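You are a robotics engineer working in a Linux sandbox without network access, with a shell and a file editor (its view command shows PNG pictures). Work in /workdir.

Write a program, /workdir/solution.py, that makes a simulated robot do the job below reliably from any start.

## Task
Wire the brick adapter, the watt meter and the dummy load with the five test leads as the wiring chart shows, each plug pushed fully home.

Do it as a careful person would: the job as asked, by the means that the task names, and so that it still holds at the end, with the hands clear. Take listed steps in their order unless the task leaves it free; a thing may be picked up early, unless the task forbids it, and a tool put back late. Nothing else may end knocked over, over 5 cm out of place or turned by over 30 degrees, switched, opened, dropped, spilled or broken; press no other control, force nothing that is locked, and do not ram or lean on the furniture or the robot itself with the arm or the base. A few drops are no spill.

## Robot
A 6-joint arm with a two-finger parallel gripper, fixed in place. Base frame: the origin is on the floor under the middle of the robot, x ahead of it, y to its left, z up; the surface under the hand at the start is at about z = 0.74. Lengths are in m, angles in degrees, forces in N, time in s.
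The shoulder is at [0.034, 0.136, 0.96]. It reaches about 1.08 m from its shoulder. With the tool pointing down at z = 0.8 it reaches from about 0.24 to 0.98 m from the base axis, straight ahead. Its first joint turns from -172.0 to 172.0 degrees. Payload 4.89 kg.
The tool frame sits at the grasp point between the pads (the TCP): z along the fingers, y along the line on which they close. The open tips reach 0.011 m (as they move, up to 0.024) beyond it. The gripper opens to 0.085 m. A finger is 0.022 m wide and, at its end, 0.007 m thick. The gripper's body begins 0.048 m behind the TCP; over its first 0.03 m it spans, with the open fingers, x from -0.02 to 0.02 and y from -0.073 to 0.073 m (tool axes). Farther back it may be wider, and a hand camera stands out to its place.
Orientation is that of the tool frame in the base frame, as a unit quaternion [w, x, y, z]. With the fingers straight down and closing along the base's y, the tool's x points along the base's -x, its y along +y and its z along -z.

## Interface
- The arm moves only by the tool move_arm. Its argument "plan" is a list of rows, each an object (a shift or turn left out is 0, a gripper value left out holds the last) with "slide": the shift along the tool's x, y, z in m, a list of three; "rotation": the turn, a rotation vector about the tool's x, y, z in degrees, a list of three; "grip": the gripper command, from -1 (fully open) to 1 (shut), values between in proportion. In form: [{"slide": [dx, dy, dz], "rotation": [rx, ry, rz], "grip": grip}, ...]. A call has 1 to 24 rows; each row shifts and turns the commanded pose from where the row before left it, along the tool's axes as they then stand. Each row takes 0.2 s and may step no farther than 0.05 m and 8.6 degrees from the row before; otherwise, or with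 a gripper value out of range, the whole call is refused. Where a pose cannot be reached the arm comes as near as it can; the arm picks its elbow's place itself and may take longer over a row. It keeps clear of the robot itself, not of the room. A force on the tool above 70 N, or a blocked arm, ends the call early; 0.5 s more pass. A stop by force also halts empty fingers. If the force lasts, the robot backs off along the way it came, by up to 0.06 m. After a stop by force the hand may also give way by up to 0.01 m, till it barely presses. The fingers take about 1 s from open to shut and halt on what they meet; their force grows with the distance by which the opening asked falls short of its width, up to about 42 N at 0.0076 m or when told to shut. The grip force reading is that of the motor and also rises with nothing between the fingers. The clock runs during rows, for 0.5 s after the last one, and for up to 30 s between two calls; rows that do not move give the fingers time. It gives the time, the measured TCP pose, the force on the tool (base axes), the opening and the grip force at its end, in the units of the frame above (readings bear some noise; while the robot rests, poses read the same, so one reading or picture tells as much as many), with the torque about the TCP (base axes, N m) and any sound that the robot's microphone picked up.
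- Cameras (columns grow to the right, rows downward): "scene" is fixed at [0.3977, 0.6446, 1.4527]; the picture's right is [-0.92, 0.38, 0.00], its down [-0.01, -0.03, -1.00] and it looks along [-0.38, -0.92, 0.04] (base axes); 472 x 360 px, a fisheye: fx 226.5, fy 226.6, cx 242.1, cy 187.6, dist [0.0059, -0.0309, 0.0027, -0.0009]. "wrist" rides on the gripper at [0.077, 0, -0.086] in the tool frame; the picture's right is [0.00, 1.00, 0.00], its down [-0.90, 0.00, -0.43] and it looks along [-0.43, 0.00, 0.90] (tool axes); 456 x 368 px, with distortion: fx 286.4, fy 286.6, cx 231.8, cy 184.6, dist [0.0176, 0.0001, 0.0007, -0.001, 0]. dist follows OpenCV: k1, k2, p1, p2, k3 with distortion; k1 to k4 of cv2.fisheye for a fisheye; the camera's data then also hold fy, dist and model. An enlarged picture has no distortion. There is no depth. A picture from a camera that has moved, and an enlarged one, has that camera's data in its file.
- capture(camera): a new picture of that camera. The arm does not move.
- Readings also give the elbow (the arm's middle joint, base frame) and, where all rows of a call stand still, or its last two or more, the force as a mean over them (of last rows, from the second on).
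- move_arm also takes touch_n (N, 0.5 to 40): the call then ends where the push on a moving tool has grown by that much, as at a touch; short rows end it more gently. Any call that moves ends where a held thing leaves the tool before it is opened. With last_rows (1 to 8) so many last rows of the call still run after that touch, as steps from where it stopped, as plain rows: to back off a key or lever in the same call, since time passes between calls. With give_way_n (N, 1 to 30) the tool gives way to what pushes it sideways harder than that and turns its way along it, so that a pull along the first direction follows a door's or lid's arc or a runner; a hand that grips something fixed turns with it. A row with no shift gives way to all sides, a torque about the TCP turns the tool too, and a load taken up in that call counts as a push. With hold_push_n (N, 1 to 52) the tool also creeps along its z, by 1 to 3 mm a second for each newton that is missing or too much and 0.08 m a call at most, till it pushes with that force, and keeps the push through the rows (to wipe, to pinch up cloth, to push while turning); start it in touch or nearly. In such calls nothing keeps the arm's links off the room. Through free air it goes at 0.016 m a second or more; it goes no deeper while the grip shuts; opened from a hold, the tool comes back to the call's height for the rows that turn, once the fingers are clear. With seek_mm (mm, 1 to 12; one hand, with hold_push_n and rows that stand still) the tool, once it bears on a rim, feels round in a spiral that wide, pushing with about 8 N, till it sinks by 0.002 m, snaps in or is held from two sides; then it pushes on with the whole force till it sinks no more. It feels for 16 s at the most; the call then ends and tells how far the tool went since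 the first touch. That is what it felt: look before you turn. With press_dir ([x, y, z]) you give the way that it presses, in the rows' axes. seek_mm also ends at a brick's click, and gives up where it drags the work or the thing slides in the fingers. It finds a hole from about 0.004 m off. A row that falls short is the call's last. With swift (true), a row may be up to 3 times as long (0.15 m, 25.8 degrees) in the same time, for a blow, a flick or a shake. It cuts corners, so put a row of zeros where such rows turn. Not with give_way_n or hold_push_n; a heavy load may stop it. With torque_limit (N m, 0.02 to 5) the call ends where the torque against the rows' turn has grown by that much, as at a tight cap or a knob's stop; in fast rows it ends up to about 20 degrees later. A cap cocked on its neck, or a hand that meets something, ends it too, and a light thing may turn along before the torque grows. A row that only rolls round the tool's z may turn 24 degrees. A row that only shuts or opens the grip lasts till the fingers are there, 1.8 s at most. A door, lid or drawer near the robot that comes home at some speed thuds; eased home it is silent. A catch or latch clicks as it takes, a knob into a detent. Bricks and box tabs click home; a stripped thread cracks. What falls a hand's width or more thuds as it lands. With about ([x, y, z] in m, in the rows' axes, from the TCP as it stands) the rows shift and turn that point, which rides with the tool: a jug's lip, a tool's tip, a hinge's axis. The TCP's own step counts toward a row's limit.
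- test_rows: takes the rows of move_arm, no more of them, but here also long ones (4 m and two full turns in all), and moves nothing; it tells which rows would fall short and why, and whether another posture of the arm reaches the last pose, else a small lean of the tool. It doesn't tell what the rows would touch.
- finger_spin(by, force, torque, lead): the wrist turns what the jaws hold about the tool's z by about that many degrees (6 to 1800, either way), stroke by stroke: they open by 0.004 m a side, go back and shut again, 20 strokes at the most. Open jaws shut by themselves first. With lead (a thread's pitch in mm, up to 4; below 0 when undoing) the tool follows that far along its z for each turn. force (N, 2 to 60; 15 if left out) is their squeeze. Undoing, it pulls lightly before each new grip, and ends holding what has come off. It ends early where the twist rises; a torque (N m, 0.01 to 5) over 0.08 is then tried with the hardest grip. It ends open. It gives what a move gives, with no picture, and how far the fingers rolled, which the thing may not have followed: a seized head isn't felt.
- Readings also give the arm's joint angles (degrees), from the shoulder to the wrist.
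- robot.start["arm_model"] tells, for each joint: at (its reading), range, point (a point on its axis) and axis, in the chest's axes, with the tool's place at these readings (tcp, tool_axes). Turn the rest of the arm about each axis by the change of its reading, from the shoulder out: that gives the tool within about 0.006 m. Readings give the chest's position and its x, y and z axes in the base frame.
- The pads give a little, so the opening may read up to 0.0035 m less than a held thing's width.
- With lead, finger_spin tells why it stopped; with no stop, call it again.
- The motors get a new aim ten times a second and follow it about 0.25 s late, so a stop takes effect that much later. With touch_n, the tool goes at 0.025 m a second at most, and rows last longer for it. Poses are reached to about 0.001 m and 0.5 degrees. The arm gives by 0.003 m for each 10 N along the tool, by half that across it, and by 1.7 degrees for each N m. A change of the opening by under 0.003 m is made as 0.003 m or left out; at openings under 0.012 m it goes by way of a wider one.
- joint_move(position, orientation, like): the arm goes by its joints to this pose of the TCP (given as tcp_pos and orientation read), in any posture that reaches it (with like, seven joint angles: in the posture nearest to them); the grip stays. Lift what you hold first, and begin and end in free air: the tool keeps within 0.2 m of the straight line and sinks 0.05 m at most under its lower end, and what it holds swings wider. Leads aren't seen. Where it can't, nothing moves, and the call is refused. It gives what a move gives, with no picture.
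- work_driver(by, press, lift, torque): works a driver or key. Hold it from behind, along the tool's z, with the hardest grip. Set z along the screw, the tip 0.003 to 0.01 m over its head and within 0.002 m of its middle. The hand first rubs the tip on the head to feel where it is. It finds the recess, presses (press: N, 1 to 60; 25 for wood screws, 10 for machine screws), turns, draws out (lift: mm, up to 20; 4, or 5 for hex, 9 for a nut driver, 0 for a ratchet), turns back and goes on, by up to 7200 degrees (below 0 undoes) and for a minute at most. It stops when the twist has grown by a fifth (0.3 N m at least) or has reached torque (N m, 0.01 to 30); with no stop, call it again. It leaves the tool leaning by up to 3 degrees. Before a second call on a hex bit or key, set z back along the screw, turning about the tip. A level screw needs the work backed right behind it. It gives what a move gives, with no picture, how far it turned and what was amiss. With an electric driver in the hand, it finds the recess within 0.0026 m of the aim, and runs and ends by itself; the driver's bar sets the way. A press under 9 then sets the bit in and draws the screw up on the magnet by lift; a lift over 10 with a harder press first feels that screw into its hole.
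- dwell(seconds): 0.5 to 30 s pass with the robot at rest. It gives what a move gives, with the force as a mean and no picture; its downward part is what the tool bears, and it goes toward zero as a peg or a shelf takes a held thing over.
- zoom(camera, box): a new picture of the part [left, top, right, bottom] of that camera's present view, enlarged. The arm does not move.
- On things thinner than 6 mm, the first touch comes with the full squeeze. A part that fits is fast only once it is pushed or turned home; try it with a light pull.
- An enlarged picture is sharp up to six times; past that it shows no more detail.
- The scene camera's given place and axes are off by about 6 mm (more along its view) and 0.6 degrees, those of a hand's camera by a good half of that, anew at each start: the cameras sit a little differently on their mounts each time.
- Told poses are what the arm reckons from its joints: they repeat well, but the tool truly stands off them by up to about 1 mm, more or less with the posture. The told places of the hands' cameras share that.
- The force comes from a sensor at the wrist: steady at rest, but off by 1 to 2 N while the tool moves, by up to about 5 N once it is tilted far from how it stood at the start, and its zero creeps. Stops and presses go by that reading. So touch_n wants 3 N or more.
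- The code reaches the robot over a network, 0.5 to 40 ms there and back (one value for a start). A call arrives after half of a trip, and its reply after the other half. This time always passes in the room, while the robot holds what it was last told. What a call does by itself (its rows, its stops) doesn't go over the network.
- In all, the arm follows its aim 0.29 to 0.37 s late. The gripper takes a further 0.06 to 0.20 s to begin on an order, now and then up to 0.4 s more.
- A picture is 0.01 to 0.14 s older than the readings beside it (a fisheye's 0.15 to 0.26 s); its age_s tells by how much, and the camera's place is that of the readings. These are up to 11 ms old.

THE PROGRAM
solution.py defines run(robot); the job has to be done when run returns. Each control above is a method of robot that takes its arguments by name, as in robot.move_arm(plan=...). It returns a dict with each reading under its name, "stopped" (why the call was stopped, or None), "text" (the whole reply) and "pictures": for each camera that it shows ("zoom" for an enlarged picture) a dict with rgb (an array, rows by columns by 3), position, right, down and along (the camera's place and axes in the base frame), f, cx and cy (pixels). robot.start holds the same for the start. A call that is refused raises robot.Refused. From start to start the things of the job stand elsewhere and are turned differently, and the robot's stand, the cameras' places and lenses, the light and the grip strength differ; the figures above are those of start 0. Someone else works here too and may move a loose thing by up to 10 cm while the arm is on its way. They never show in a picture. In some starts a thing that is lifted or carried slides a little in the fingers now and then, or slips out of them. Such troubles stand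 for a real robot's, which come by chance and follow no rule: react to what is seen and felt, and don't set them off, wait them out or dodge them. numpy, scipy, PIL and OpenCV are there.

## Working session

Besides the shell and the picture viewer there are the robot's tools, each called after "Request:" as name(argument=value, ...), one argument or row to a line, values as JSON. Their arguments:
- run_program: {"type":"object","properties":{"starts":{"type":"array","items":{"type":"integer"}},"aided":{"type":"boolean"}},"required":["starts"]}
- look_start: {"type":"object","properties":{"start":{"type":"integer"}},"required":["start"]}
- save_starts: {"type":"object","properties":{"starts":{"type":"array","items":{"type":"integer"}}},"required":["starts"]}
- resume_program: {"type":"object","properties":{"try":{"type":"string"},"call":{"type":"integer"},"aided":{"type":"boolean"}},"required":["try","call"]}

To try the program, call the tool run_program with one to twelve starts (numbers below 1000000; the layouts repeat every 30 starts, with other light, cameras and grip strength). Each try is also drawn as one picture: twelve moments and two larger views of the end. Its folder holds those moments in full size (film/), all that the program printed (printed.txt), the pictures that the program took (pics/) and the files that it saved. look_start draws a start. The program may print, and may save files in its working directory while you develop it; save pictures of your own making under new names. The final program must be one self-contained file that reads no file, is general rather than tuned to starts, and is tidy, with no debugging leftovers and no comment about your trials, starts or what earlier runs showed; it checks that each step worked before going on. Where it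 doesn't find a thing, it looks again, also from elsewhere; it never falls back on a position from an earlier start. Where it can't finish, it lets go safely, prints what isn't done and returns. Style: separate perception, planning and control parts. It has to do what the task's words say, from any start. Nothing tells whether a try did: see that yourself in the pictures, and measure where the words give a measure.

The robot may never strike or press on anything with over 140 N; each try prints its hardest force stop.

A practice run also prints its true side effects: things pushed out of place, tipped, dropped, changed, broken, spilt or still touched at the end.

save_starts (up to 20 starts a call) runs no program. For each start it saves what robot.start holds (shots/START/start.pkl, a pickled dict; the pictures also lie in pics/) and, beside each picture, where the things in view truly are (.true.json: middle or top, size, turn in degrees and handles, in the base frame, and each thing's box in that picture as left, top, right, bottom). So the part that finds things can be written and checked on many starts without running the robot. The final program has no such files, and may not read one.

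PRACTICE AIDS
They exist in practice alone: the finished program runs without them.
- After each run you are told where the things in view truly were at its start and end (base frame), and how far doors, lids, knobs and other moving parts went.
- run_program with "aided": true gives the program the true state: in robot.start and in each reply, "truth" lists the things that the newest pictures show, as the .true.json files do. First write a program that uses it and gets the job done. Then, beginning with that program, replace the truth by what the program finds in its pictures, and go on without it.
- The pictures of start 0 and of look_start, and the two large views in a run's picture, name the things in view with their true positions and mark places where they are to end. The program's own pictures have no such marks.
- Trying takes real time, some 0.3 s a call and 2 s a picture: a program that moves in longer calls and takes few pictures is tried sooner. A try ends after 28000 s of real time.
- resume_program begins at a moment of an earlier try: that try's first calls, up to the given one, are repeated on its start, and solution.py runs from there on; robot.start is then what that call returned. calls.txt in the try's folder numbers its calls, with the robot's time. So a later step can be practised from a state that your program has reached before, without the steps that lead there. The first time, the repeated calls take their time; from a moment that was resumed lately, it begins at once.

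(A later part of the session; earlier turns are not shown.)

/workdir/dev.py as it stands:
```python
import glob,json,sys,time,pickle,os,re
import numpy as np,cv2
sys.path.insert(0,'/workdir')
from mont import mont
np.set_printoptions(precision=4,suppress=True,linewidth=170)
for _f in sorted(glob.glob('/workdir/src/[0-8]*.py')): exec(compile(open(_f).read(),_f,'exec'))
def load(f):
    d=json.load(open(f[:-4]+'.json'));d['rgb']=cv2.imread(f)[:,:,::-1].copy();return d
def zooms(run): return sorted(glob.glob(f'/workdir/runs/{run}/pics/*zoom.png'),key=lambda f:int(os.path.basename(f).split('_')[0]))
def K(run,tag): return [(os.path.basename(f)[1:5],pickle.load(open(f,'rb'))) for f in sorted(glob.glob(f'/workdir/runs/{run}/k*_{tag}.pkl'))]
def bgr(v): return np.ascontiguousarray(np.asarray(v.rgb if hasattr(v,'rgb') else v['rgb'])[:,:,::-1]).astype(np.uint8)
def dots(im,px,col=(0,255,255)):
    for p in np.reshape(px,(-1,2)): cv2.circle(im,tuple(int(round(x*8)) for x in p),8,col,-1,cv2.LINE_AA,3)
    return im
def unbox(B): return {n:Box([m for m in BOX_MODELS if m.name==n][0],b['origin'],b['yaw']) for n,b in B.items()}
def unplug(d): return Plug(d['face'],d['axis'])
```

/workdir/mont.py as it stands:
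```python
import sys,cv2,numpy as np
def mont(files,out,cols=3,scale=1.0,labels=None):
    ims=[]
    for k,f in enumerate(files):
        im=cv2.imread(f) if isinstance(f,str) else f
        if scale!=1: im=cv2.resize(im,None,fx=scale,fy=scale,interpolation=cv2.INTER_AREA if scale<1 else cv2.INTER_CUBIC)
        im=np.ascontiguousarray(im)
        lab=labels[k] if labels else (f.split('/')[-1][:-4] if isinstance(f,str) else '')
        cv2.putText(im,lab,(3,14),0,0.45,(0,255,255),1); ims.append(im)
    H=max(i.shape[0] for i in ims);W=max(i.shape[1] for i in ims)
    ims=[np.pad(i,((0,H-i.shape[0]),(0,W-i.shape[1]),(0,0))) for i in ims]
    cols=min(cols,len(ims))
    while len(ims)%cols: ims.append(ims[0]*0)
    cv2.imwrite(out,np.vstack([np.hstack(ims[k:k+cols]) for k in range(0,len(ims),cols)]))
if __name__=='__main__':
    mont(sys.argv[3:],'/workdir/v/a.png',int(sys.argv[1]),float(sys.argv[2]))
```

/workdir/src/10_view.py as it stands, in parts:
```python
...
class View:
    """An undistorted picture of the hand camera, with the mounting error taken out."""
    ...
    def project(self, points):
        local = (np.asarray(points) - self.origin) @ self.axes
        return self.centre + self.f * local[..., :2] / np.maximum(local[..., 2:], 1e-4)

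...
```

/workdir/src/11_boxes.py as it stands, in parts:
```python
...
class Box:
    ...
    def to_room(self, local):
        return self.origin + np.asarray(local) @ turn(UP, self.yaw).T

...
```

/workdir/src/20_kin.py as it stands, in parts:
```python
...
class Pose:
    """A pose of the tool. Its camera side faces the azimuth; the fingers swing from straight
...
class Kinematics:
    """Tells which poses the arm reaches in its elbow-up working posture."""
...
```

```bash
cd /workdir; grep -v "  push" runs/009_start10/printed.txt | sed 's/array//g; s/np.float64//g; s/the force on the tool changed by as much as was asked; the commanded pose now lies on the row.s line, as far along as the tool got//; s/stopped in row/row/' | cut -c1-190 | head -170
```

```text
[24 20s] calibrated [-1.2642 -0.7319 -3.7051 -1.3191 -2.315  -1.9632 -1.0757] 0.7401 0.0658 32
[32 23s] chart [26] {'red': (('watt meter', 4), ('brick adapter', 1)), 'black': (('watt meter', 3), ('brick adapter', 0)), 'orange': (('dummy load', 0), ('watt meter', 2)), 'blue': (('dummy 
[43 27s] red [([0.955, 0.261], 0, 0.96), ([0.582, 0.261], 180, 0.96)]
[49 36s] located red [0.5845 0.2613 0.7451] 180 0.2 0.85 ('err', ([-0.0015, -0.0013,  0.0009]), 90.0, 90)
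[57 46s]    stop: row 5:  [0.6021, 0.261, 0.7638] [0.8, -0.5, 0.3]
[58 47s] down [180.  50.   0.] [-0.1 -0.3  0. ]
[59 49s] gripped 0.0111 34.6
[59 49s] first end ('watt meter', 4) 180.2742 [0.7456 0.2796 0.7461] 122.0111 30.7799
[72 65s] held [16.06  0.99 50.21] [38.7 -0.5] 0.86 ('err', ([-0.0011, -0.0022,  0.0004]), 113.0, 1)
[73 65s] socket [-0.61  0.44  0.  ]
[78 69s] held [15.59  1.25 50.12] [38.7 -0.3] 0.81 ('err', ([-0.0006, -0.0019, -0.    ]), 112.0, 2)
[79 69s] socket [-0.47  0.21  0.  ]
[82 73s] aimed [-0.5  0.3  3.3]
[83 76s]    stop: row 11:  [0.8375, 0.1, 0.8356] [0.7, -0.2, 1.5]
[83 76s] entered 0.0 [ 0.2 -0.4 -1.4] [1.5 0.  0.5]
[89 78s] held [15.86  0.97 50.22] [38.2 -0.2] 0.78 ('err', ([-0.0005, -0.0014,  0.0002]), 112.0, 2)
[90 78s] socket [-0.99 -0.    0.  ]
[91 80s] aimed [-0.2  0.2  3.1]
[92 83s]    stop: row 10:  [0.8362, 0.1005, 0.8368] [-0.4, -0.3, 1.3]
[92 83s] entered 0.0012 [ 0.   0.1 -0.6] [0.4 0.3 0.9]
[98 85s] held [15.75  1.   50.19] [38.  -0.2] 0.76 ('err', ([-0.0006, -0.0015,  0.0004]), 113.0, 2)
[99 85s] socket [-0.61 -0.    0.  ]
[101 88s] aimed [-0.2  0.2  3.2]
[102 92s] entered -0.0012 [-0.2 -0.1 -3.8] [0.4 0.4 2.5]
[120 109s]   eased [ 0.9 -0.2  3.3]
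[123 111s] GAP red ('watt meter', 4) 0.0002 True ('err', ([-0.0009, -0.0016, -0.0001]), 113.0, 0)
[135 118s] red [([0.745, 0.276], 144, 0.94)]
[141 126s] located red [0.7456 0.2756 0.7462] 145 0.7 0.87 ('err', ([-0.0019, -0.0008, -0.0002]), 55.0, 90)
[149 137s]    stop: row 5:  [0.7605, 0.2649, 0.7637] [-0.3, -0.2, -0.2]
[150 138s] down [145.  51.   0.] [ 0.2 -0.3  0.1]
[151 139s] gripped 0.0111 34.8
[159 147s] held [16.84  0.95 48.06] [40.1 -1.1] 0.79 ('err', ([-0.0011, -0.0018,  0.0002]), 91.0, 2)
[160 147s] socket [-0.25  0.56  0.  ]
[165 151s] held [16.08  1.06 48.49] [37.5 -1. ] 0.83 ('err', ([-0.001 , -0.0019, -0.0002]), 91.0, 1)
[166 151s] socket [-0.19  0.76  0.  ]
[169 155s] aimed [-0.2  0.1  3.4]
[170 159s]    stop: row 13:  [0.9811, 0.1407, 0.8349] [0.9, -1.2, 1.1]
[170 159s] entered 0.0 [-0.  -0.6 -3.5] [ 0.9 -0.5 -0.2]
[189 177s]   eased [ 0.8 -2.2  3.3]
[192 180s] GAP red ('brick adapter', 1) 0.0001 True ('err', ([-0.0012, -0.0007, -0.0001]), 91.0, 0)
[204 186s] black [([0.517, 0.191], 180, 0.95), ([0.89, 0.186], 0, 0.95)]
[204 186s] green [([0.597, 0.314], -174, 0.96), ([0.967, 0.359], 6, 0.94)]
[210 195s] located green [0.5989 0.3138 0.7449] -173 0.1 0.83 ('err', ([-0.002 , -0.0016,  0.0011]), 97.0, 90)
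[218 206s]    stop: row 5:  [0.6163, 0.3158, 0.764] [0.1, -0.8, 0.5]
[219 207s] down [187.  50.   0.] [-0.4 -0.2  0.2]
[220 208s] gripped 0.0111 34.6
[220 208s] first end ('dummy load', 2) 130.6278 [0.7827 0.2658 0.7461] 47.0111 38.8761
[233 224s] held [17.33  1.28 49.1 ] [38.8 -0.6] 0.87 ('err', ([-0.0006, -0.0015,  0.0005]), 63.0, 0)
[234 224s] socket [-0.35  0.54  0.  ]
[239 228s] held [17.08  1.53 49.24] [38.2 -0.5] 0.76 ('err', ([-0.0005, -0.0017,  0.    ]), 63.0, 2)
[240 228s] socket [-0.59  1.02  0.  ]
[241 231s] aimed [ 0.3 -0.1  2.8]
[242 234s]    stop: row 11:  [0.6262, 0.1254, 0.8388] [0.0, -1.0, 1.6]
[242 234s] entered 0.0 [-0.3  0.3 -0.6] [ 0.2 -0.3  0.6]
[248 236s] held [17.14  1.18 48.85] [38.  -0.4] 0.77 ('err', ([-0.0001, -0.0021,  0.0004]), 63.0, 2)
[249 236s] socket [-0.55  0.42  0.  ]
[252 240s] aimed [ 0.  -0.6  2.7]
[253 242s]    stop: row 9:  [0.6267, 0.1249, 0.8384] [0.2, -1.2, 1.2]
[253 242s] entered 0.0012 [ 0.3 -0.4 -0.7] [ 0.4 -1.   0.5]
[259 244s] held [16.95  1.34 49.06] [37.8 -0.2] 0.75 ('err', ([-0.0007, -0.0022,  0.0001]), 63.0, 2)
[260 244s] socket [-0.41  0.35  0.  ]
[263 249s] aimed [0.1 0.2 3.6]
[264 251s]    stop: row 9:  [0.6286, 0.1236, 0.8381] [-0.2, -0.9, 0.8]
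[264 251s] entered -0.0012 [ 0.7  0.2 -1.2] [0.3 0.1 0. ]
[270 254s] held [16.76  1.6  48.83] [37.9 -0.2] 0.75 ('err', ([-0.0007, -0.0019,  0.0003]), 63.0, 2)
[271 254s] socket [-0.39  0.16  0.  ]
[274 258s] aimed [-0.8  0.6  2.7]
[275 260s]    stop: row 6:  [0.6245, 0.1263, 0.839] [-0.6, -0.6, 1.5]
[275 260s] entered 0.0024 [-0.8  0.4  0.1] [0.  0.2 0.8]
[281 262s] held [17.16  1.72 48.91] [37.9 -0.2] 0.72 ('err', ([-0.0006, -0.0021,  0.0001]), 63.0, 2)
[282 262s] socket [-0.41  0.39  0.  ]
[285 266s] aimed [-0.8  0.3  3.5]
[286 268s]    stop: row 9:  [0.6279, 0.1222, 0.8383] [-0.6, -1.1, 0.6]
[286 268s] entered -0.0024 [-0.6  0.  -0.9] [ 0.  -0.3  0.2]
[288 269s] SETBACK the green plug did not find the hole of SENSE of the dummy load
[300 277s] black [([0.889, 0.187], 0, 0.98), ([0.517, 0.191], 180, 0.98), ([1.192, 0.179], 12, 0.48)]
[300 277s] green [([0.788, 0.287], 96, 0.93)]
[306 285s] located green [0.7882 0.2869 0.7463] 95 0.1 0.87 ('err', ([-0.0011, -0.0009, -0.0003]), 5.0, 90)
[312 294s]    stop: row 5:  [0.7901, 0.2688, 0.764] [-1.8, 0.2, -0.2]
[313 294s] down [95. 50.  0.] [ 0.4 -0.2  0.2]
[314 296s] gripped 0.0111 34.6
[314 296s] first end ('dummy load', 2) 130.6278 [0.7687 0.2777 0.7461] 52.0111 38.8331
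[327 312s] held [19.13  1.53 41.51] [35.2  0.3] 0.6 ('err', ([ 0.0051, -0.0081, -0.0032]), 107.0, 0)
[328 312s] socket [-0.22  0.14  0.  ]
[333 316s] held [15.64  1.65 48.37] [37.7 -0.1] 0.71 ('err', ([-0.0008, -0.0014, -0.    ]), 107.0, 5)
[334 316s] socket [0.01 0.07 0.  ]
[335 319s] aimed [0.  0.3 3.2]
[336 322s]    stop: row 13:  [0.6274, 0.1236, 0.8345] [-0.2, -0.7, 2.2]
[336 322s] entered 0.0 [ 0.4 -0.7 -3.4] [ 0.2 -0.2  1.3]
[352 337s]   eased [ 2.9 -0.5  2.3]
[355 339s] GAP green ('dummy load', 2) 0.0002 True ('err', ([-0.0015, -0.0012, -0.0001]), 108.0, 0)
[367 346s] green [([0.759, 0.272], 144, 0.93)]
[373 354s] located green [0.7593 0.2715 0.7461] 146 0.0 0.8 ('err', ([-0.0016, -0.0006, -0.0001]), 55.0, 90)
[380 364s]    stop: row 5:  [0.7745, 0.2621, 0.764] [-1.3, -0.1, -0.2]
[381 364s] down [146.  50.   0.] [0.5 0.7 0.2]
[382 366s] gripped 0.0111 34.1
[390 374s] held [17.01  0.5  47.93] [38.4 -1.6] 0.85 ('err', ([-0.0013, -0.0014, -0.0002]), -68.0, 2)
[391 374s] socket [ 0.35 -0.05  0.  ]
[396 378s] held [17.44  0.67 48.15] [38.5 -1.4] 0.85 ('err', ([-0.0016, -0.0017,  0.0002]), -68.0, 2)
[397 378s] socket [0.55 0.61 0.  ]
[400 382s] aimed [-0.7  0.3  2.1]
[401 385s]    stop: row 10:  [0.7181, 0.0935, 0.8345] [0.2, -0.6, 1.4]
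[401 385s] entered 0.0 [-0.5 -0.  -2.1] [ 0.4 -0.2  0.8]
[417 400s]   eased [ 1.4 -2.6  1. ]
[420 402s] GAP green ('watt meter', 0) -0.0009 True ('err', ([-0.0012, -0.0016, -0.0001]), -68.0, 0)
[432 408s] black [([0.518, 0.191], 180, 0.96), ([0.89, 0.186], 0, 0.94)]
[432 408s] blue [([0.589, 0.205], 180, 0.95), ([0.962, 0.214], 0, 0.93)]
[438 417s] located black [0.8898 0.1855 0.7443] -1 -1.1 0.67 ('err', ([-0.0008, -0.0005,  0.0018]), 89.0, 90)
[443 432s]    stop: row 2: the arm was blocked (forearm on something outside); the commanded pose is now the measured one [0.8774, 0.1836, 0.8032] [-1.3, -0.3, 0.4]
[443 432s] SETBACK the arm was stopped on its way: row 2: the arm was blocked (forearm on something outside); the commanded pose is now the measured one
[456 445s] black [([0.889, 0.187], 0, 0.98), ([0.517, 0.191], 180, 0.98), ([1.193, 0.179], 12, 0.49)]
[456 445s] blue [([0.589, 0.206], 180, 0.96), ([0.961, 0.214], 0, 0.96)]
[462 455s] located black [0.5204 0.1907 0.745 ] 179 -0.8 0.64 ('err', ([-0.0014, -0.0007,  0.001 ]), 89.0, 90)
[470 466s]    stop: row 5:  [0.5326, 0.1924, 0.7677] [-0.4, -0.7, -0.3]
[471 466s] down [179.  37.   7.] [-0.1 -0.8  0.1]
[472 468s] gripped 0.0111 35.0
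[472 468s] first end ('watt meter', 3) 160.2742 [0.7611 0.2961 0.7461] 107.0111 32.155
[485 484s] held [21.44  1.78 43.32] [53.5  0.4] 0.65 ('err', ([-0.0006, -0.002 ,  0.0002]), 94.0, 1)
[486 484s] socket [-0.79  0.51  0.  ]
[491 488s] held [20.38  1.51 44.47] [52.   0.4] 0.68 ('err', ([-0.0012, -0.0013,  0.0001]), 94.0, 1)
[492 488s] socket [-0.81  0.4   0.  ]
[495 493s] aimed [0.3 0.4 2.7]
[496 495s]    stop: row 10:  [0.8009, 0.1015, 0.8302] [-1.1, -0.6, 1.8]
[496 495s] entered 0.0 [ 0.9 -0.5 -1.3] [ 0.4 -0.1  0.6]
[502 498s] held [20.92  1.86 43.94] [52.2  0.4] 0.73 ('err', ([-0.0008, -0.0019, -0.0001]), 94.0, 1)
[503 498s] socket [-1.2   0.73  0.  ]
[504 500s] aimed [-0.1 -0.4  3. ]
[505 503s]    stop: row 10:  [0.7987, 0.1017, 0.8311] [-0.8, -0.9, 2.2]
[505 503s] entered 0.0012 [-0.3 -0.5 -0.5] [0.6 0.1 1.4]
[511 505s] held [21.08  1.57 44.03] [52.4  0.4] 0.7 ('err', ([-0.0008, -0.0017,  0.0004]), 94.0, 2)
[512 505s] socket [-1.58  0.69  0.  ]
[515 509s] aimed [-0.3 -1.   3.7]
[516 512s]    stop: row 12:  [0.8011, 0.1012, 0.8288] [-0.8, -0.8, 1.7]
[516 512s] entered -0.0012 [ 0.2 -0.5 -2.9] [ 0.4 -0.1  0.6]
[534 529s]   eased [ 0.2 -0.8  2.9]
[537 531s] GAP black ('watt meter', 3) -0.0003 True ('err', ([-0.0015, -0.0013, -0.0001]), 93.0, 0)
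[549 539s] black [([0.76, 0.288], 144, 0.95)]
[555 548s] located black [0.7608 0.288  0.7449] 144 -1.0 0.69 ('err', ([-0.0012, -0.0012,  0.0012]), -126.0, 90)
[563 559s]    stop: row 5:  [0.775, 0.2782, 0.764] [-1.0, -0.4, -0.2]
[564 560s] down [144.  49.   0.] [0.1 0.6 0. ]
[565 561s] gripped 0.0111 34.5
[573 569s] held [17.19  1.07 47.85] [39.2 -0.7] 0.84 ('err', ([-0.0008, -0.0015,  0.0003]), 125.0, 2)
[574 569s] socket [-0.03  0.41  0.  ]
[579 573s] held [17.28  1.35 47.88] [39.4 -0.7] 0.83 ('err', ([-0.0013, -0.0016,  0.0006]), 125.0, 2)
[580 573s] socket [0.06 0.48 0.  ]
[583 577s] aimed [0.2 0.6 3.1]
[584 580s]    stop: row 13:  [0.9491, 0.1404, 0.8365] [0.2, -2.1, 1.6]
[584 580s] entered 0.0 [ 0.2  0.2 -1.6] [ 0.6 -0.6  0.6]
[590 583s] held [17.45  1.33 47.69] [38.8 -0.6] 0.78 ('err', ([-0.0012, -0.0027, -0.0003]), 125.0, 2)
[591 583s] socket [0.01 0.83 0.  ]
[593 586s] aimed [0.  0.2 3.1]
[594 588s]    stop: row 8:  [0.9492, 0.1411, 0.8375] [-0.5, -2.3, 1.9]
[594 588s] entered 0.0012 [ 0.4  0.1 -0.7] [-0.2 -0.3  1.3]
[600 590s] held [17.42  1.48 47.54] [38.3 -0.5] 0.78 ('err', ([-0.0011, -0.0028,  0.0001]), 125.0, 3)
[601 590s] socket [-0.09  0.59  0.  ]
[604 595s] aimed [-0.4 -0.2  2.9]
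[605 598s]    stop: row 13:  [0.9496, 0.1381, 0.8351] [-0.1, -0.9, 1.5]
[605 598s] entered -0.0012 [ 0.4  0.2 -3.1] [0.  0.5 0.8]
[624 616s]   eased [ 2.  -3.4  3.3]
[627 619s] GAP black ('brick adapter', 0) -0.0003 True ('err', ([-0.0013, -0.0016, -0.0001]), 126.0, 0)
[639 625s] blue [([0.962, 0.214], 0, 0.94), ([0.589, 0.205], 180, 0.94)]
[645 634s] located blue [0.5913 0.2051 0.7455] -179 -0.3 0.87 ('err', ([-0.0013, -0.0011,  0.0005]), 91.0, 90)
[651 642s]    stop: row 5:  [0.607, 0.2056, 0.765] [-0.8, -1.2, 0.2]
[652 643s] down [181.  44.   0.] [0.6 0.1 0.1]
[653 645s] gripped 0.0111 35.1
[653 645s] first end ('dummy load', 1) 120.6278 [0.7722 0.2382 0.7461] 37.0111 35.536
[666 661s] held [20.24  1.65 46.18] [44.1 -0. ] 0.59 ('err', ([-0.0006, -0.0021, -0.    ]), 52.0, 1)
[667 661s] socket [0.1  0.41 0.  ]
[672 665s] held [20.34  1.13 46.47] [44.2 -0.6] 0.76 ('err', ([-0.0007, -0.0019,  0.0004]), 53.0, 3)
[673 665s] socket [-0.25  0.47  0.  ]
```

View /workdir/runs/009_start10/film.png

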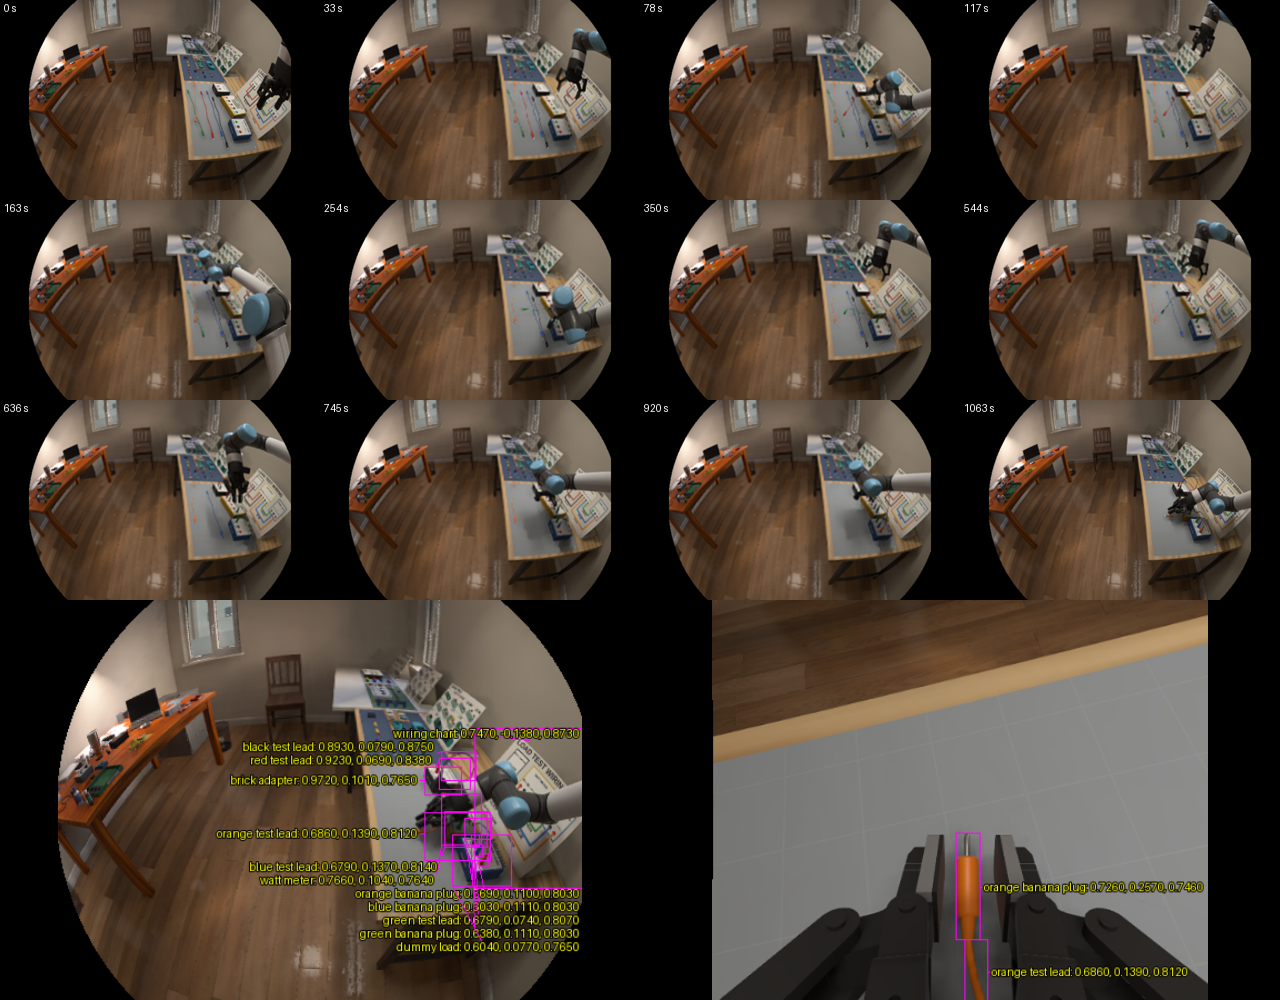

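```bash
cd /workdir && cat > lg.sh <<'E'
#!/bin/bash
# lg.sh run pattern
grep -E "${2:-.}" runs/$1/printed.txt | grep -v '^ *$' | sed 's/array//g; s/np.float64//g; s/the force on the tool changed by as much as was asked; the commanded pose now lies on the row.s line, as far along as the tool got//; s/stopped in row/row/; s/; the commanded pose is now the measured one//; s/  */ /g' | cut -c1-${3:-170}
E
chmod +x lg.sh; ./lg.sh 009_start10 'located|stop: row [1-4]:|entered|GAP|SETBACK|first|down|SHIFT|box' | tail -45; ./lg.sh 009_start10 'push|eased' | head -32
```

```text
[537 531s] GAP black ('watt meter', 3) -0.0003 True ('err', ([-0.0015, -0.0013, -0.0001]), 93.0, 0)
[555 548s] located black [0.7608 0.288 0.7449] 144 -1.0 0.69 ('err', ([-0.0012, -0.0012, 0.0012]), -126.0, 90)
[564 560s] down [144. 49. 0.] [0.1 0.6 0. ]
[584 580s] entered 0.0 [ 0.2 0.2 -1.6] [ 0.6 -0.6 0.6]
[594 588s] entered 0.0012 [ 0.4 0.1 -0.7] [-0.2 -0.3 1.3]
[605 598s] entered -0.0012 [ 0.4 0.2 -3.1] [0. 0.5 0.8]
[627 619s] GAP black ('brick adapter', 0) -0.0003 True ('err', ([-0.0013, -0.0016, -0.0001]), 126.0, 0)
[645 634s] located blue [0.5913 0.2051 0.7455] -179 -0.3 0.87 ('err', ([-0.0013, -0.0011, 0.0005]), 91.0, 90)
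[652 643s] down [181. 44. 0.] [0.6 0.1 0.1]
[653 645s] first end ('dummy load', 1) 120.6278 [0.7722 0.2382 0.7461] 37.0111 35.536
[677 673s] entered 0.0 [ 0.2 0.1 -2.1] [ 0.2 -0.8 -0.4]
[695 690s] GAP blue ('dummy load', 1) 0.0002 True ('err', ([-0.0015, -0.0018, -0.0001]), 53.0, 0)
[713 704s] located blue [0.7663 0.2347 0.7455] 62 0.1 0.88 ('err', ([-0.0013, -0.0004, 0.0005]), -28.0, 90)
[722 715s] down [62. 50. -0.] [0.1 0.8 0.1]
[742 736s] entered 0.0 [ 0.3 0.5 -1.4] [-0.3 -0.5 0.1]
[753 745s] entered 0.0012 [-0.9 0. -0.6] [0. 0.2 0.3]
[763 753s] entered -0.0012 [-0.2 -0. -2.4] [ 0.8 -0.3 0.6]
[783 772s] GAP blue ('watt meter', 1) 0.0001 True ('err', ([-0.0006, -0.0018, -0.0001]), 68.0, 0)
[801 787s] located orange [1.0584 0.2987 0.7446] -9 -1.6 0.82 ('err', ([-0.0013, -0.0014, 0.0014]), 81.0, 90)
[811 808s] down [351. 48. -0.] [-0.3 -0.4 0.3]
[812 809s] first end ('dummy load', 0) 150.6278 [0.6515 0.3048 0.7461] 67.0111 33.9686
[836 841s] entered 0.0 [-0.3 0.3 -1.5] [ 0.2 0. -0.7]
[847 850s] entered 0.0012 [-1.1 0.5 -0.2] [-0.4 -0.1 0.7]
[858 860s] entered -0.0012 [-0.5 0.3 -3.1] [-0.4 -0.2 1.8]
[877 877s] GAP orange ('dummy load', 0) 0.0002 True ('err', ([-0.0015, -0.0014, -0.0001]), -141.0, 0)
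[895 892s] located orange [0.6526 0.3056 0.7452] 104 -0.8 0.77 ('err', ([-0.0011, -0.0006, 0.0008]), 14.0, 90)
[903 903s] down [104. 49. 0.] [0.2 0.1 0.1]
[923 922s] entered 0.0 [ 0.3 -0. -1.7] [ 0.8 -0.3 0.8]
[934 932s] entered 0.0012 [-0.8 1. -0.5] [ 0.4 -0.1 0.9]
[943 938s] entered -0.0012 [-0.3 -0.5 -0.1] [0. 0. 0.6]
[954 947s] entered 0.0024 [-0.5 0.3 -0.3] [0.3 0.3 0.9]
[965 956s] entered -0.0024 [-0.6 -0. -0.4] [0.1 0.5 1. ]
[967 956s] SETBACK the orange plug did not find the hole of OUT + of the watt meter
[985 972s] located orange [0.8061 0.0798 0.7935] 61 -0.5 0.7 ('err', ([-0.0011, -0.0006, 0.0005]), -28.0, 90)
[985 972s] SHIFT Pose(position=([0.8062, 0.0799, 0.812 ]), azimuth=(61.39989869296114), tilt=(-0.5117819822065502), lean=(-2.9175606973460714e-05)) Pose(position=([0.7399
[994 982s] down [61. -1. -0.] [-0. -1. 0.3]
[1009 998s] box watt meter 0.7736 [-0.0168 0.0384 0. ] -20.0
[1015 1006s] located orange [0.7264 0.2559 0.7456] 79 -1.9 0.74 ('err', ([-0.0018, -0.0008, 0.0004]), -10.0, 89)
[1021 1013s] SETBACK the arm was stopped on its way: row 2: the force on the tool passed its limit at 79 N (the readings are from after the stop)
[1039 1029s] located orange [0.7263 0.2557 0.7457] 79 -2.3 0.76 ('err', ([-0.0006, -0.0007, 0.0004]), -10.0, 88)
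[1047 1038s] down [79. 48. 7.] [ 4.9 9.9 29.3]
[1047 1038s] SETBACK the fingers met something beside the orange plug
[1065 1052s] located orange [0.7264 0.2559 0.746 ] 79 -2.3 0.74 ('err', ([-0.0008, -0.0008, 0.0001]), -10.0, 88)
[1073 1062s] down [79. 48. 7.] [ 4.6 8.9 29.4]
[1073 1062s] SETBACK the fingers met something beside the orange plug
[104 93s] push 12.6 [-0.3 0.3 5.7] []
[105 94s] push 9.7 [0.2 0.1 5.4] []
[106 95s] push 9.1 [-0.3 0.3 8.5] []
[107 96s] push 8.0 [-1. 0.2 11.9] []
[108 97s] push 7.1 [-1.2 0.1 14.4] []
[109 98s] push 3.2 [-1.2 0.5 10.5] ['heard: snap']
[110 99s] push 3.1 [-2.5 0.5 15.7] []
[111 100s] push 3.0 [-2.5 0.4 19.1] []
[112 101s] push 2.3 [-1.2 0.5 21.1] []
[113 102s] push 0.5 [-1.2 0.5 23.1] []
[114 103s] push -1.0 [-1.2 0.6 24.8] []
[120 109s] eased [ 0.9 -0.2 3.3]
[172 160s] push 13.8 [ 0.2 -0.2 2.4] []
[173 161s] push 10.2 [ 0.4 -0.1 1.9] []
[174 162s] push 9.6 [ 0. -0.2 4.6] []
[175 163s] push 8.6 [ 0.5 -0.8 7. ] []
[176 164s] push 8.1 [-0.8 -0.9 10.1] []
[177 165s] push 3.7 [-0.5 -0.4 8.8] ['heard: snap']
[178 166s] push 3.6 [-0.9 -0.5 11.2] []
[179 167s] push 3.5 [ 0.8 -0.9 15. ] []
[180 168s] push 3.4 [-1.9 -1.2 19.2] []
[181 169s] push 2.4 [-1. 0.3 21. ] []
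[182 170s] push 1.1 [-3.9 -0.3 23.4] []
[183 171s] push -0.2 [-1.4 0.2 24.8] []
[189 177s] eased [ 0.8 -2.2 3.3]
[338 323s] push 14.1 [-0.7 0.1 4.2] []
[339 324s] push 10.8 [-1.4 -0.2 4.3] []
[340 325s] push 10.3 [-1.1 -0.7 6.8] []
[341 326s] push 9.3 [-1.9 -0.8 10.3] []
[342 327s] push 8.7 [-2. -1.3 14.4] []
[343 328s] push 7.6 [-2.1 1. 17.5] []
[344 329s] push 3.3 [ 0.5 1.3 13.8] ['heard: snap']
```

```bash
cd /workdir && ls runs/009_start10/*.jpg | wc -l; python3 mont.py 4 0.75 runs/009_start10/o*.jpg
```

```text
49
```

View /workdir/v/a.png

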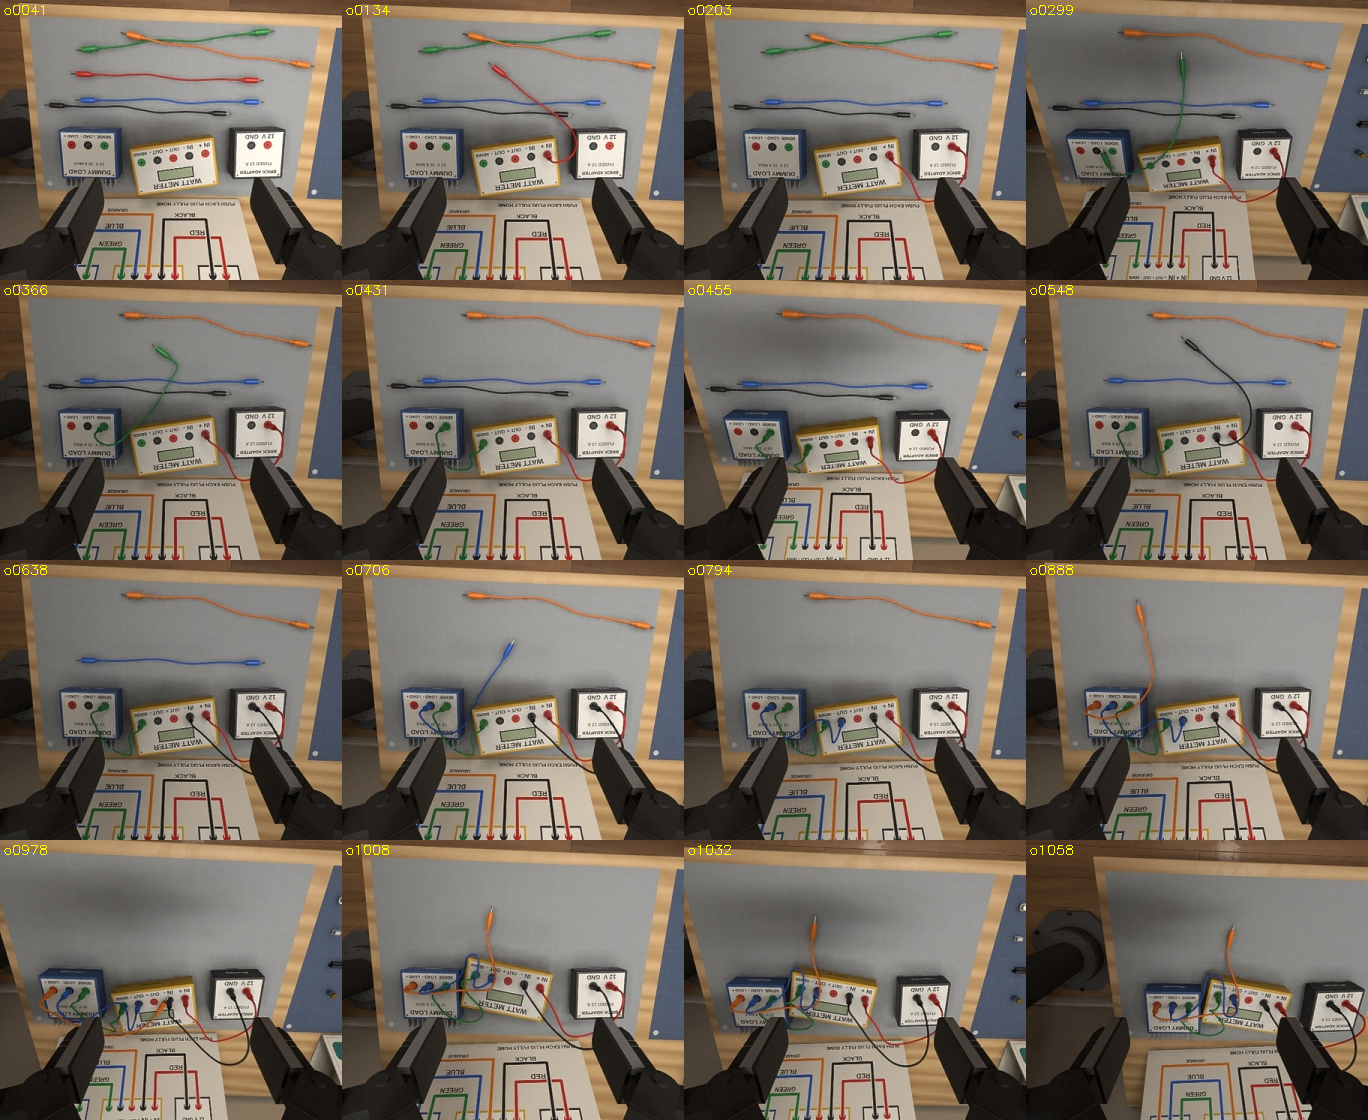

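```bash
cd /workdir && cat > t4.py <<'E'
exec(open('dev.py').read())
run=sys.argv[1]
L={int(m[0]):m[1] for m in re.findall(r'\[(\d+) \d+s\] entered (.*?\])',open(f'runs/{run}/printed.txt').read())}
ims=[];labs=[]
for n,k in K(run,'touch'):
    v=View(k['v'],k['mount']);P=Pose(**k['P']);h=unplug(k['held'])
    im=bgr(v)
    a=np.radians(np.arange(0,360,15));c=np.c_[np.cos(a),np.sin(a),0*a]
    dots(im,v.project(k['S']+.0024*c));dots(im,v.project(k['S']+.009*c));dots(im,v.project(P.to_room(h.tip)),(255,0,255))
    ims.append(im[60:290,70:390]);labs.append(n+' '+L[int(n)-1])
mont(ims[:30],'v/a.png',5,0.85,labs)
E
python3 t4.py 009_start10
```

```text
(no output)
```

View /workdir/v/a.png

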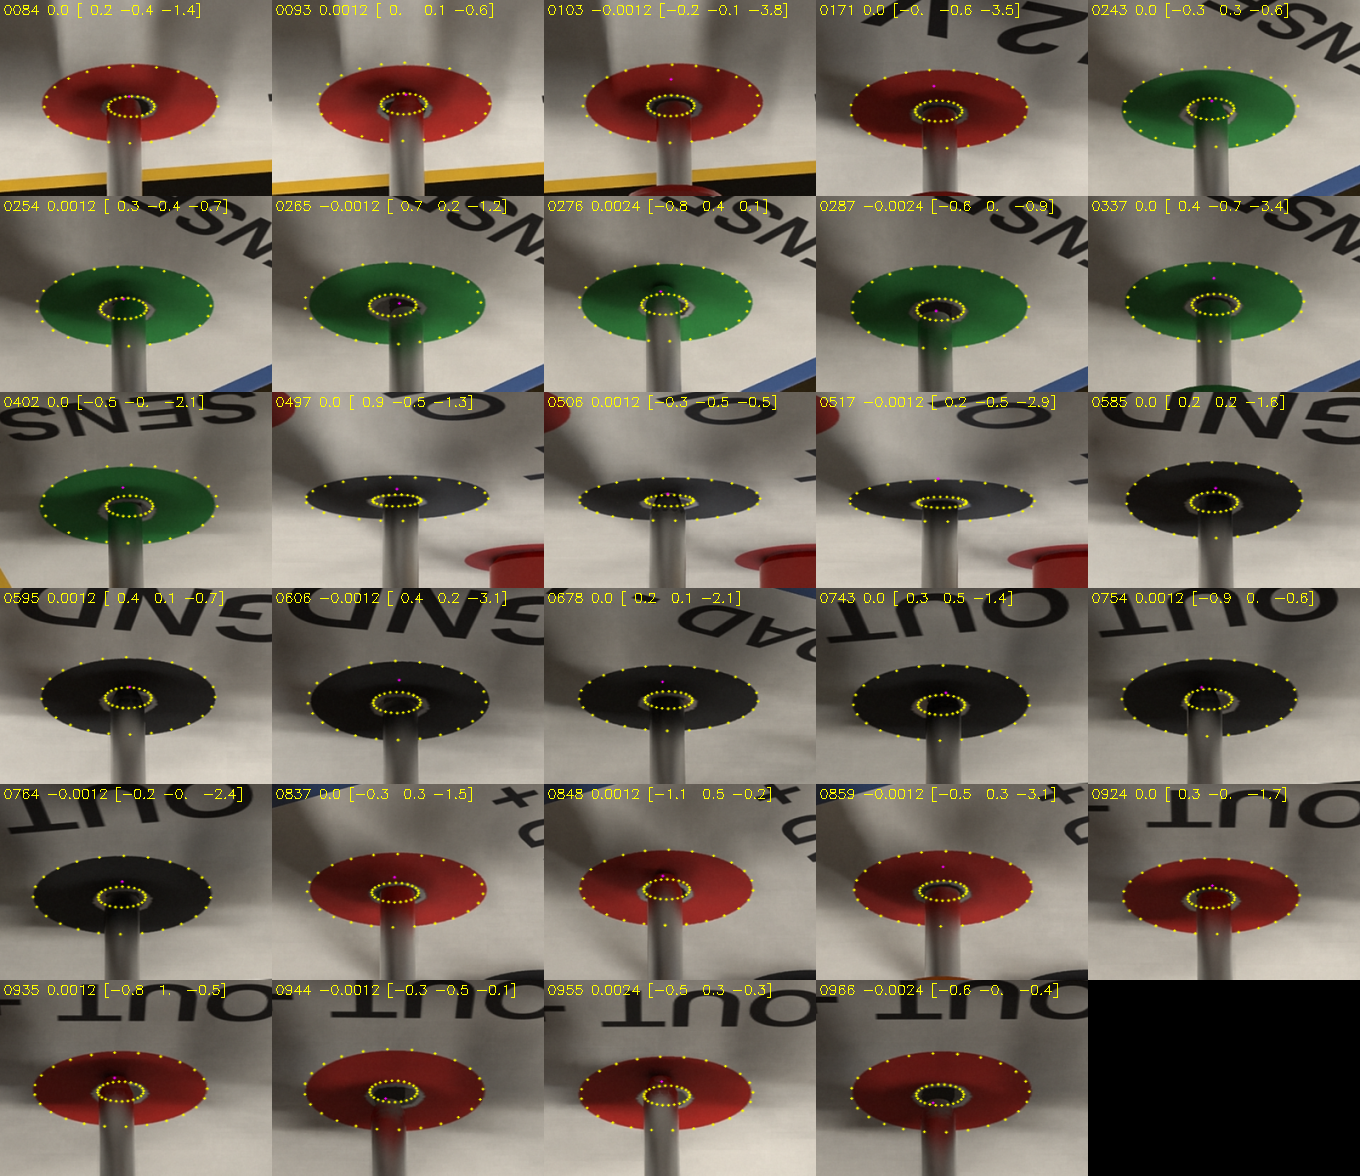

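```bash
cd /workdir && grep -B1 snap runs/009_start10/printed.txt | grep -v '^--' | paste - - | sed 's/  */ /g' ; python3 - <<'E'
exec(open('dev.py').read())
s=pickle.load(open('shots/10/start.pkl','rb'))
print(s.keys()); 
for k,v in s['arm_model'].items(): print(k,v)
print(s['chest position'],s['tcp_pos'])
K_=Kinematics(s)
for i in range(30):
    s=pickle.load(open(f'shots/{i}/start.pkl','rb'));print(i,np.round(s['chest position'],3),end='; ')
E
sed -n 443,444p runs/009_start10/calls.txt | cut -c1-300
```

```text
[108 97s] push 7.1 [-1.2 0.1 14.4] []	[109 98s] push 3.2 [-1.2 0.5 10.5] ['heard: snap']
[176 164s] push 8.1 [-0.8 -0.9 10.1] []	[177 165s] push 3.7 [-0.5 -0.4 8.8] ['heard: snap']
[343 328s] push 7.6 [-2.1 1. 17.5] []	[344 329s] push 3.3 [ 0.5 1.3 13.8] ['heard: snap']
[408 391s] push 7.3 [-2.6 -0.9 14.7] []	[409 392s] push 3.3 [ 0.6 1.4 11.7] ['heard: snap']
[523 518s] push 7.4 [-0.6 -0.1 12.6] ['hardest press of base, trunk or arm so far: 74 N', 'stops so far: 1']	[524 519s] push 3.1 [-0.3 -0.1 9.7] ['heard: snap', 'hardest press of base, trunk or arm so far: 74 N', 'stops so far: 1']
[613 605s] push 8.0 [-0.9 1.7 17. ] ['hardest press of base, trunk or arm so far: 74 N', 'stops so far: 1']	[614 606s] push 2.5 [-2.3 1.5 12.5] ['heard: snap', 'hardest press of base, trunk or arm so far: 74 N', 'stops so far: 1']
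[683 678s] push 7.5 [-0.4 1.4 9.7] ['hardest press of base, trunk or arm so far: 74 N', 'stops so far: 1']	[684 679s] push 3.5 [-0.3 -0.3 7.4] ['heard: snap', 'hardest press of base, trunk or arm so far: 74 N', 'stops so far: 1']
[770 759s] push 7.4 [ 0.2 -0.3 14.2] ['hardest press of base, trunk or arm so far: 74 N', 'stops so far: 1']	[771 760s] push 3.5 [ 0.8 1.8 11.6] ['heard: snap', 'hardest press of base, trunk or arm so far: 74 N', 'stops so far: 1']
[865 866s] push 7.8 [-1.5 -0.9 19.3] ['hardest press of base, trunk or arm so far: 74 N', 'stops so far: 1']	[866 867s] push 2.7 [-1.6 -0.3 14.8] ['heard: snap', 'hardest press of base, trunk or arm so far: 74 N', 'stops so far: 1']
dict_keys(['stopped', 'text', 't', 'tcp_pos', 'orientation', 'force', 'ft_torque', 'opening', 'finger_force', 'joint angles', 'elbow', 'chest position', 'chest axes', 'pictures', 'arm_model'])
at [7.84, -10.99, 0.0, 107.31, 96.36, 90.0, 7.8]
range [[-170.0, 170.0], [-95.0, 112.0], [0.0, 0.0], [2.0, 164.0], [-66.0, 273.0], [-170.0, 170.0], [-175.0, 175.0]]
point [[0.06, 0.0, 0.0], [0.0412, 0.1367, 0.0], [0.0412, 0.1367, 0.0], [-0.0213, -0.0041, 0.4172], [0.3647, 0.049, 0.3741], [0.3474, 0.1748, 0.3741], [0.4466, 0.1885, 0.2742]]
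axis [[0.0, 0.0, 1.0], [-0.1364, 0.9907, 0.0], [0.0, 0.0, 0.0], [-0.1364, 0.9907, 0.0], [0.1364, -0.9907, 0.0], [-0.9907, -0.1364, -0.0008], [0.0008, 0.0, -1.0]]
slides [False, False, False, False, False, False, False]
tcp [0.4467, 0.1885, 0.1321]
tool_axes [[-1.0, -0.0007, -0.0008], [-0.0007, 1.0, 0.0], [0.0008, 0.0, -1.0]]
[0.0002, -0.0002, 0.9599] [0.4468, 0.1886, 1.0921]
0 [0.   0.   0.96]; 1 [0.   0.   0.96]; 2 [ 0.   -0.    0.96]; 3 [ 0.   -0.    0.96]; 4 [ 0.   -0.    0.96]; 5 [0.   0.   0.96]; 6 [-0.    0.    0.96]; 7 [-0.    0.    0.96]; 8 [-0.   -0.    0.96]; 9 [0.   0.   0.96]; 10 [ 0.   -0.    0.96]; 11 [0.   0.   0.96]; 12 [ 0.   -0.    0.96]; 13 [0.   0.   0.96]; 14 [0.   0.   0.96]; 15 [-0.   -0.    0.96]; 16 [-0.   -0.    0.96]; 17 [0.   0.   0.96]; 18 [-0.   -0.    0.96]; 19 [-0.   -0.    0.96]; 20 [ 0.   -0.    0.96]; 21 [-0.    0.    0.96]; 22 [-0.   -0.    0.96]; 23 [-0.    0.    0.96]; 24 [-0.   -0.    0.96]; 25 [-0.   -0.    0.96]; 26 [-0.   -0.    0.96]; 27 [-0.    0.    0.96]; 28 [0.   0.   0.96]; 29 [-0.    0.    0.96]; 443 432.0 s move_arm
444 432.8 s move_arm
```

```bash
cd /workdir && python3 mont.py 4 0.75 $(ls runs/009_start10/s*hang.jpg | head -4) $(ls runs/009_start10/s*hover.jpg | sed -n '1p;2p;5p;7p;9p;11p') $(ls runs/009_start10/s*survey.jpg | sed -n '11p;12p')
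```

```text
(no output)
```

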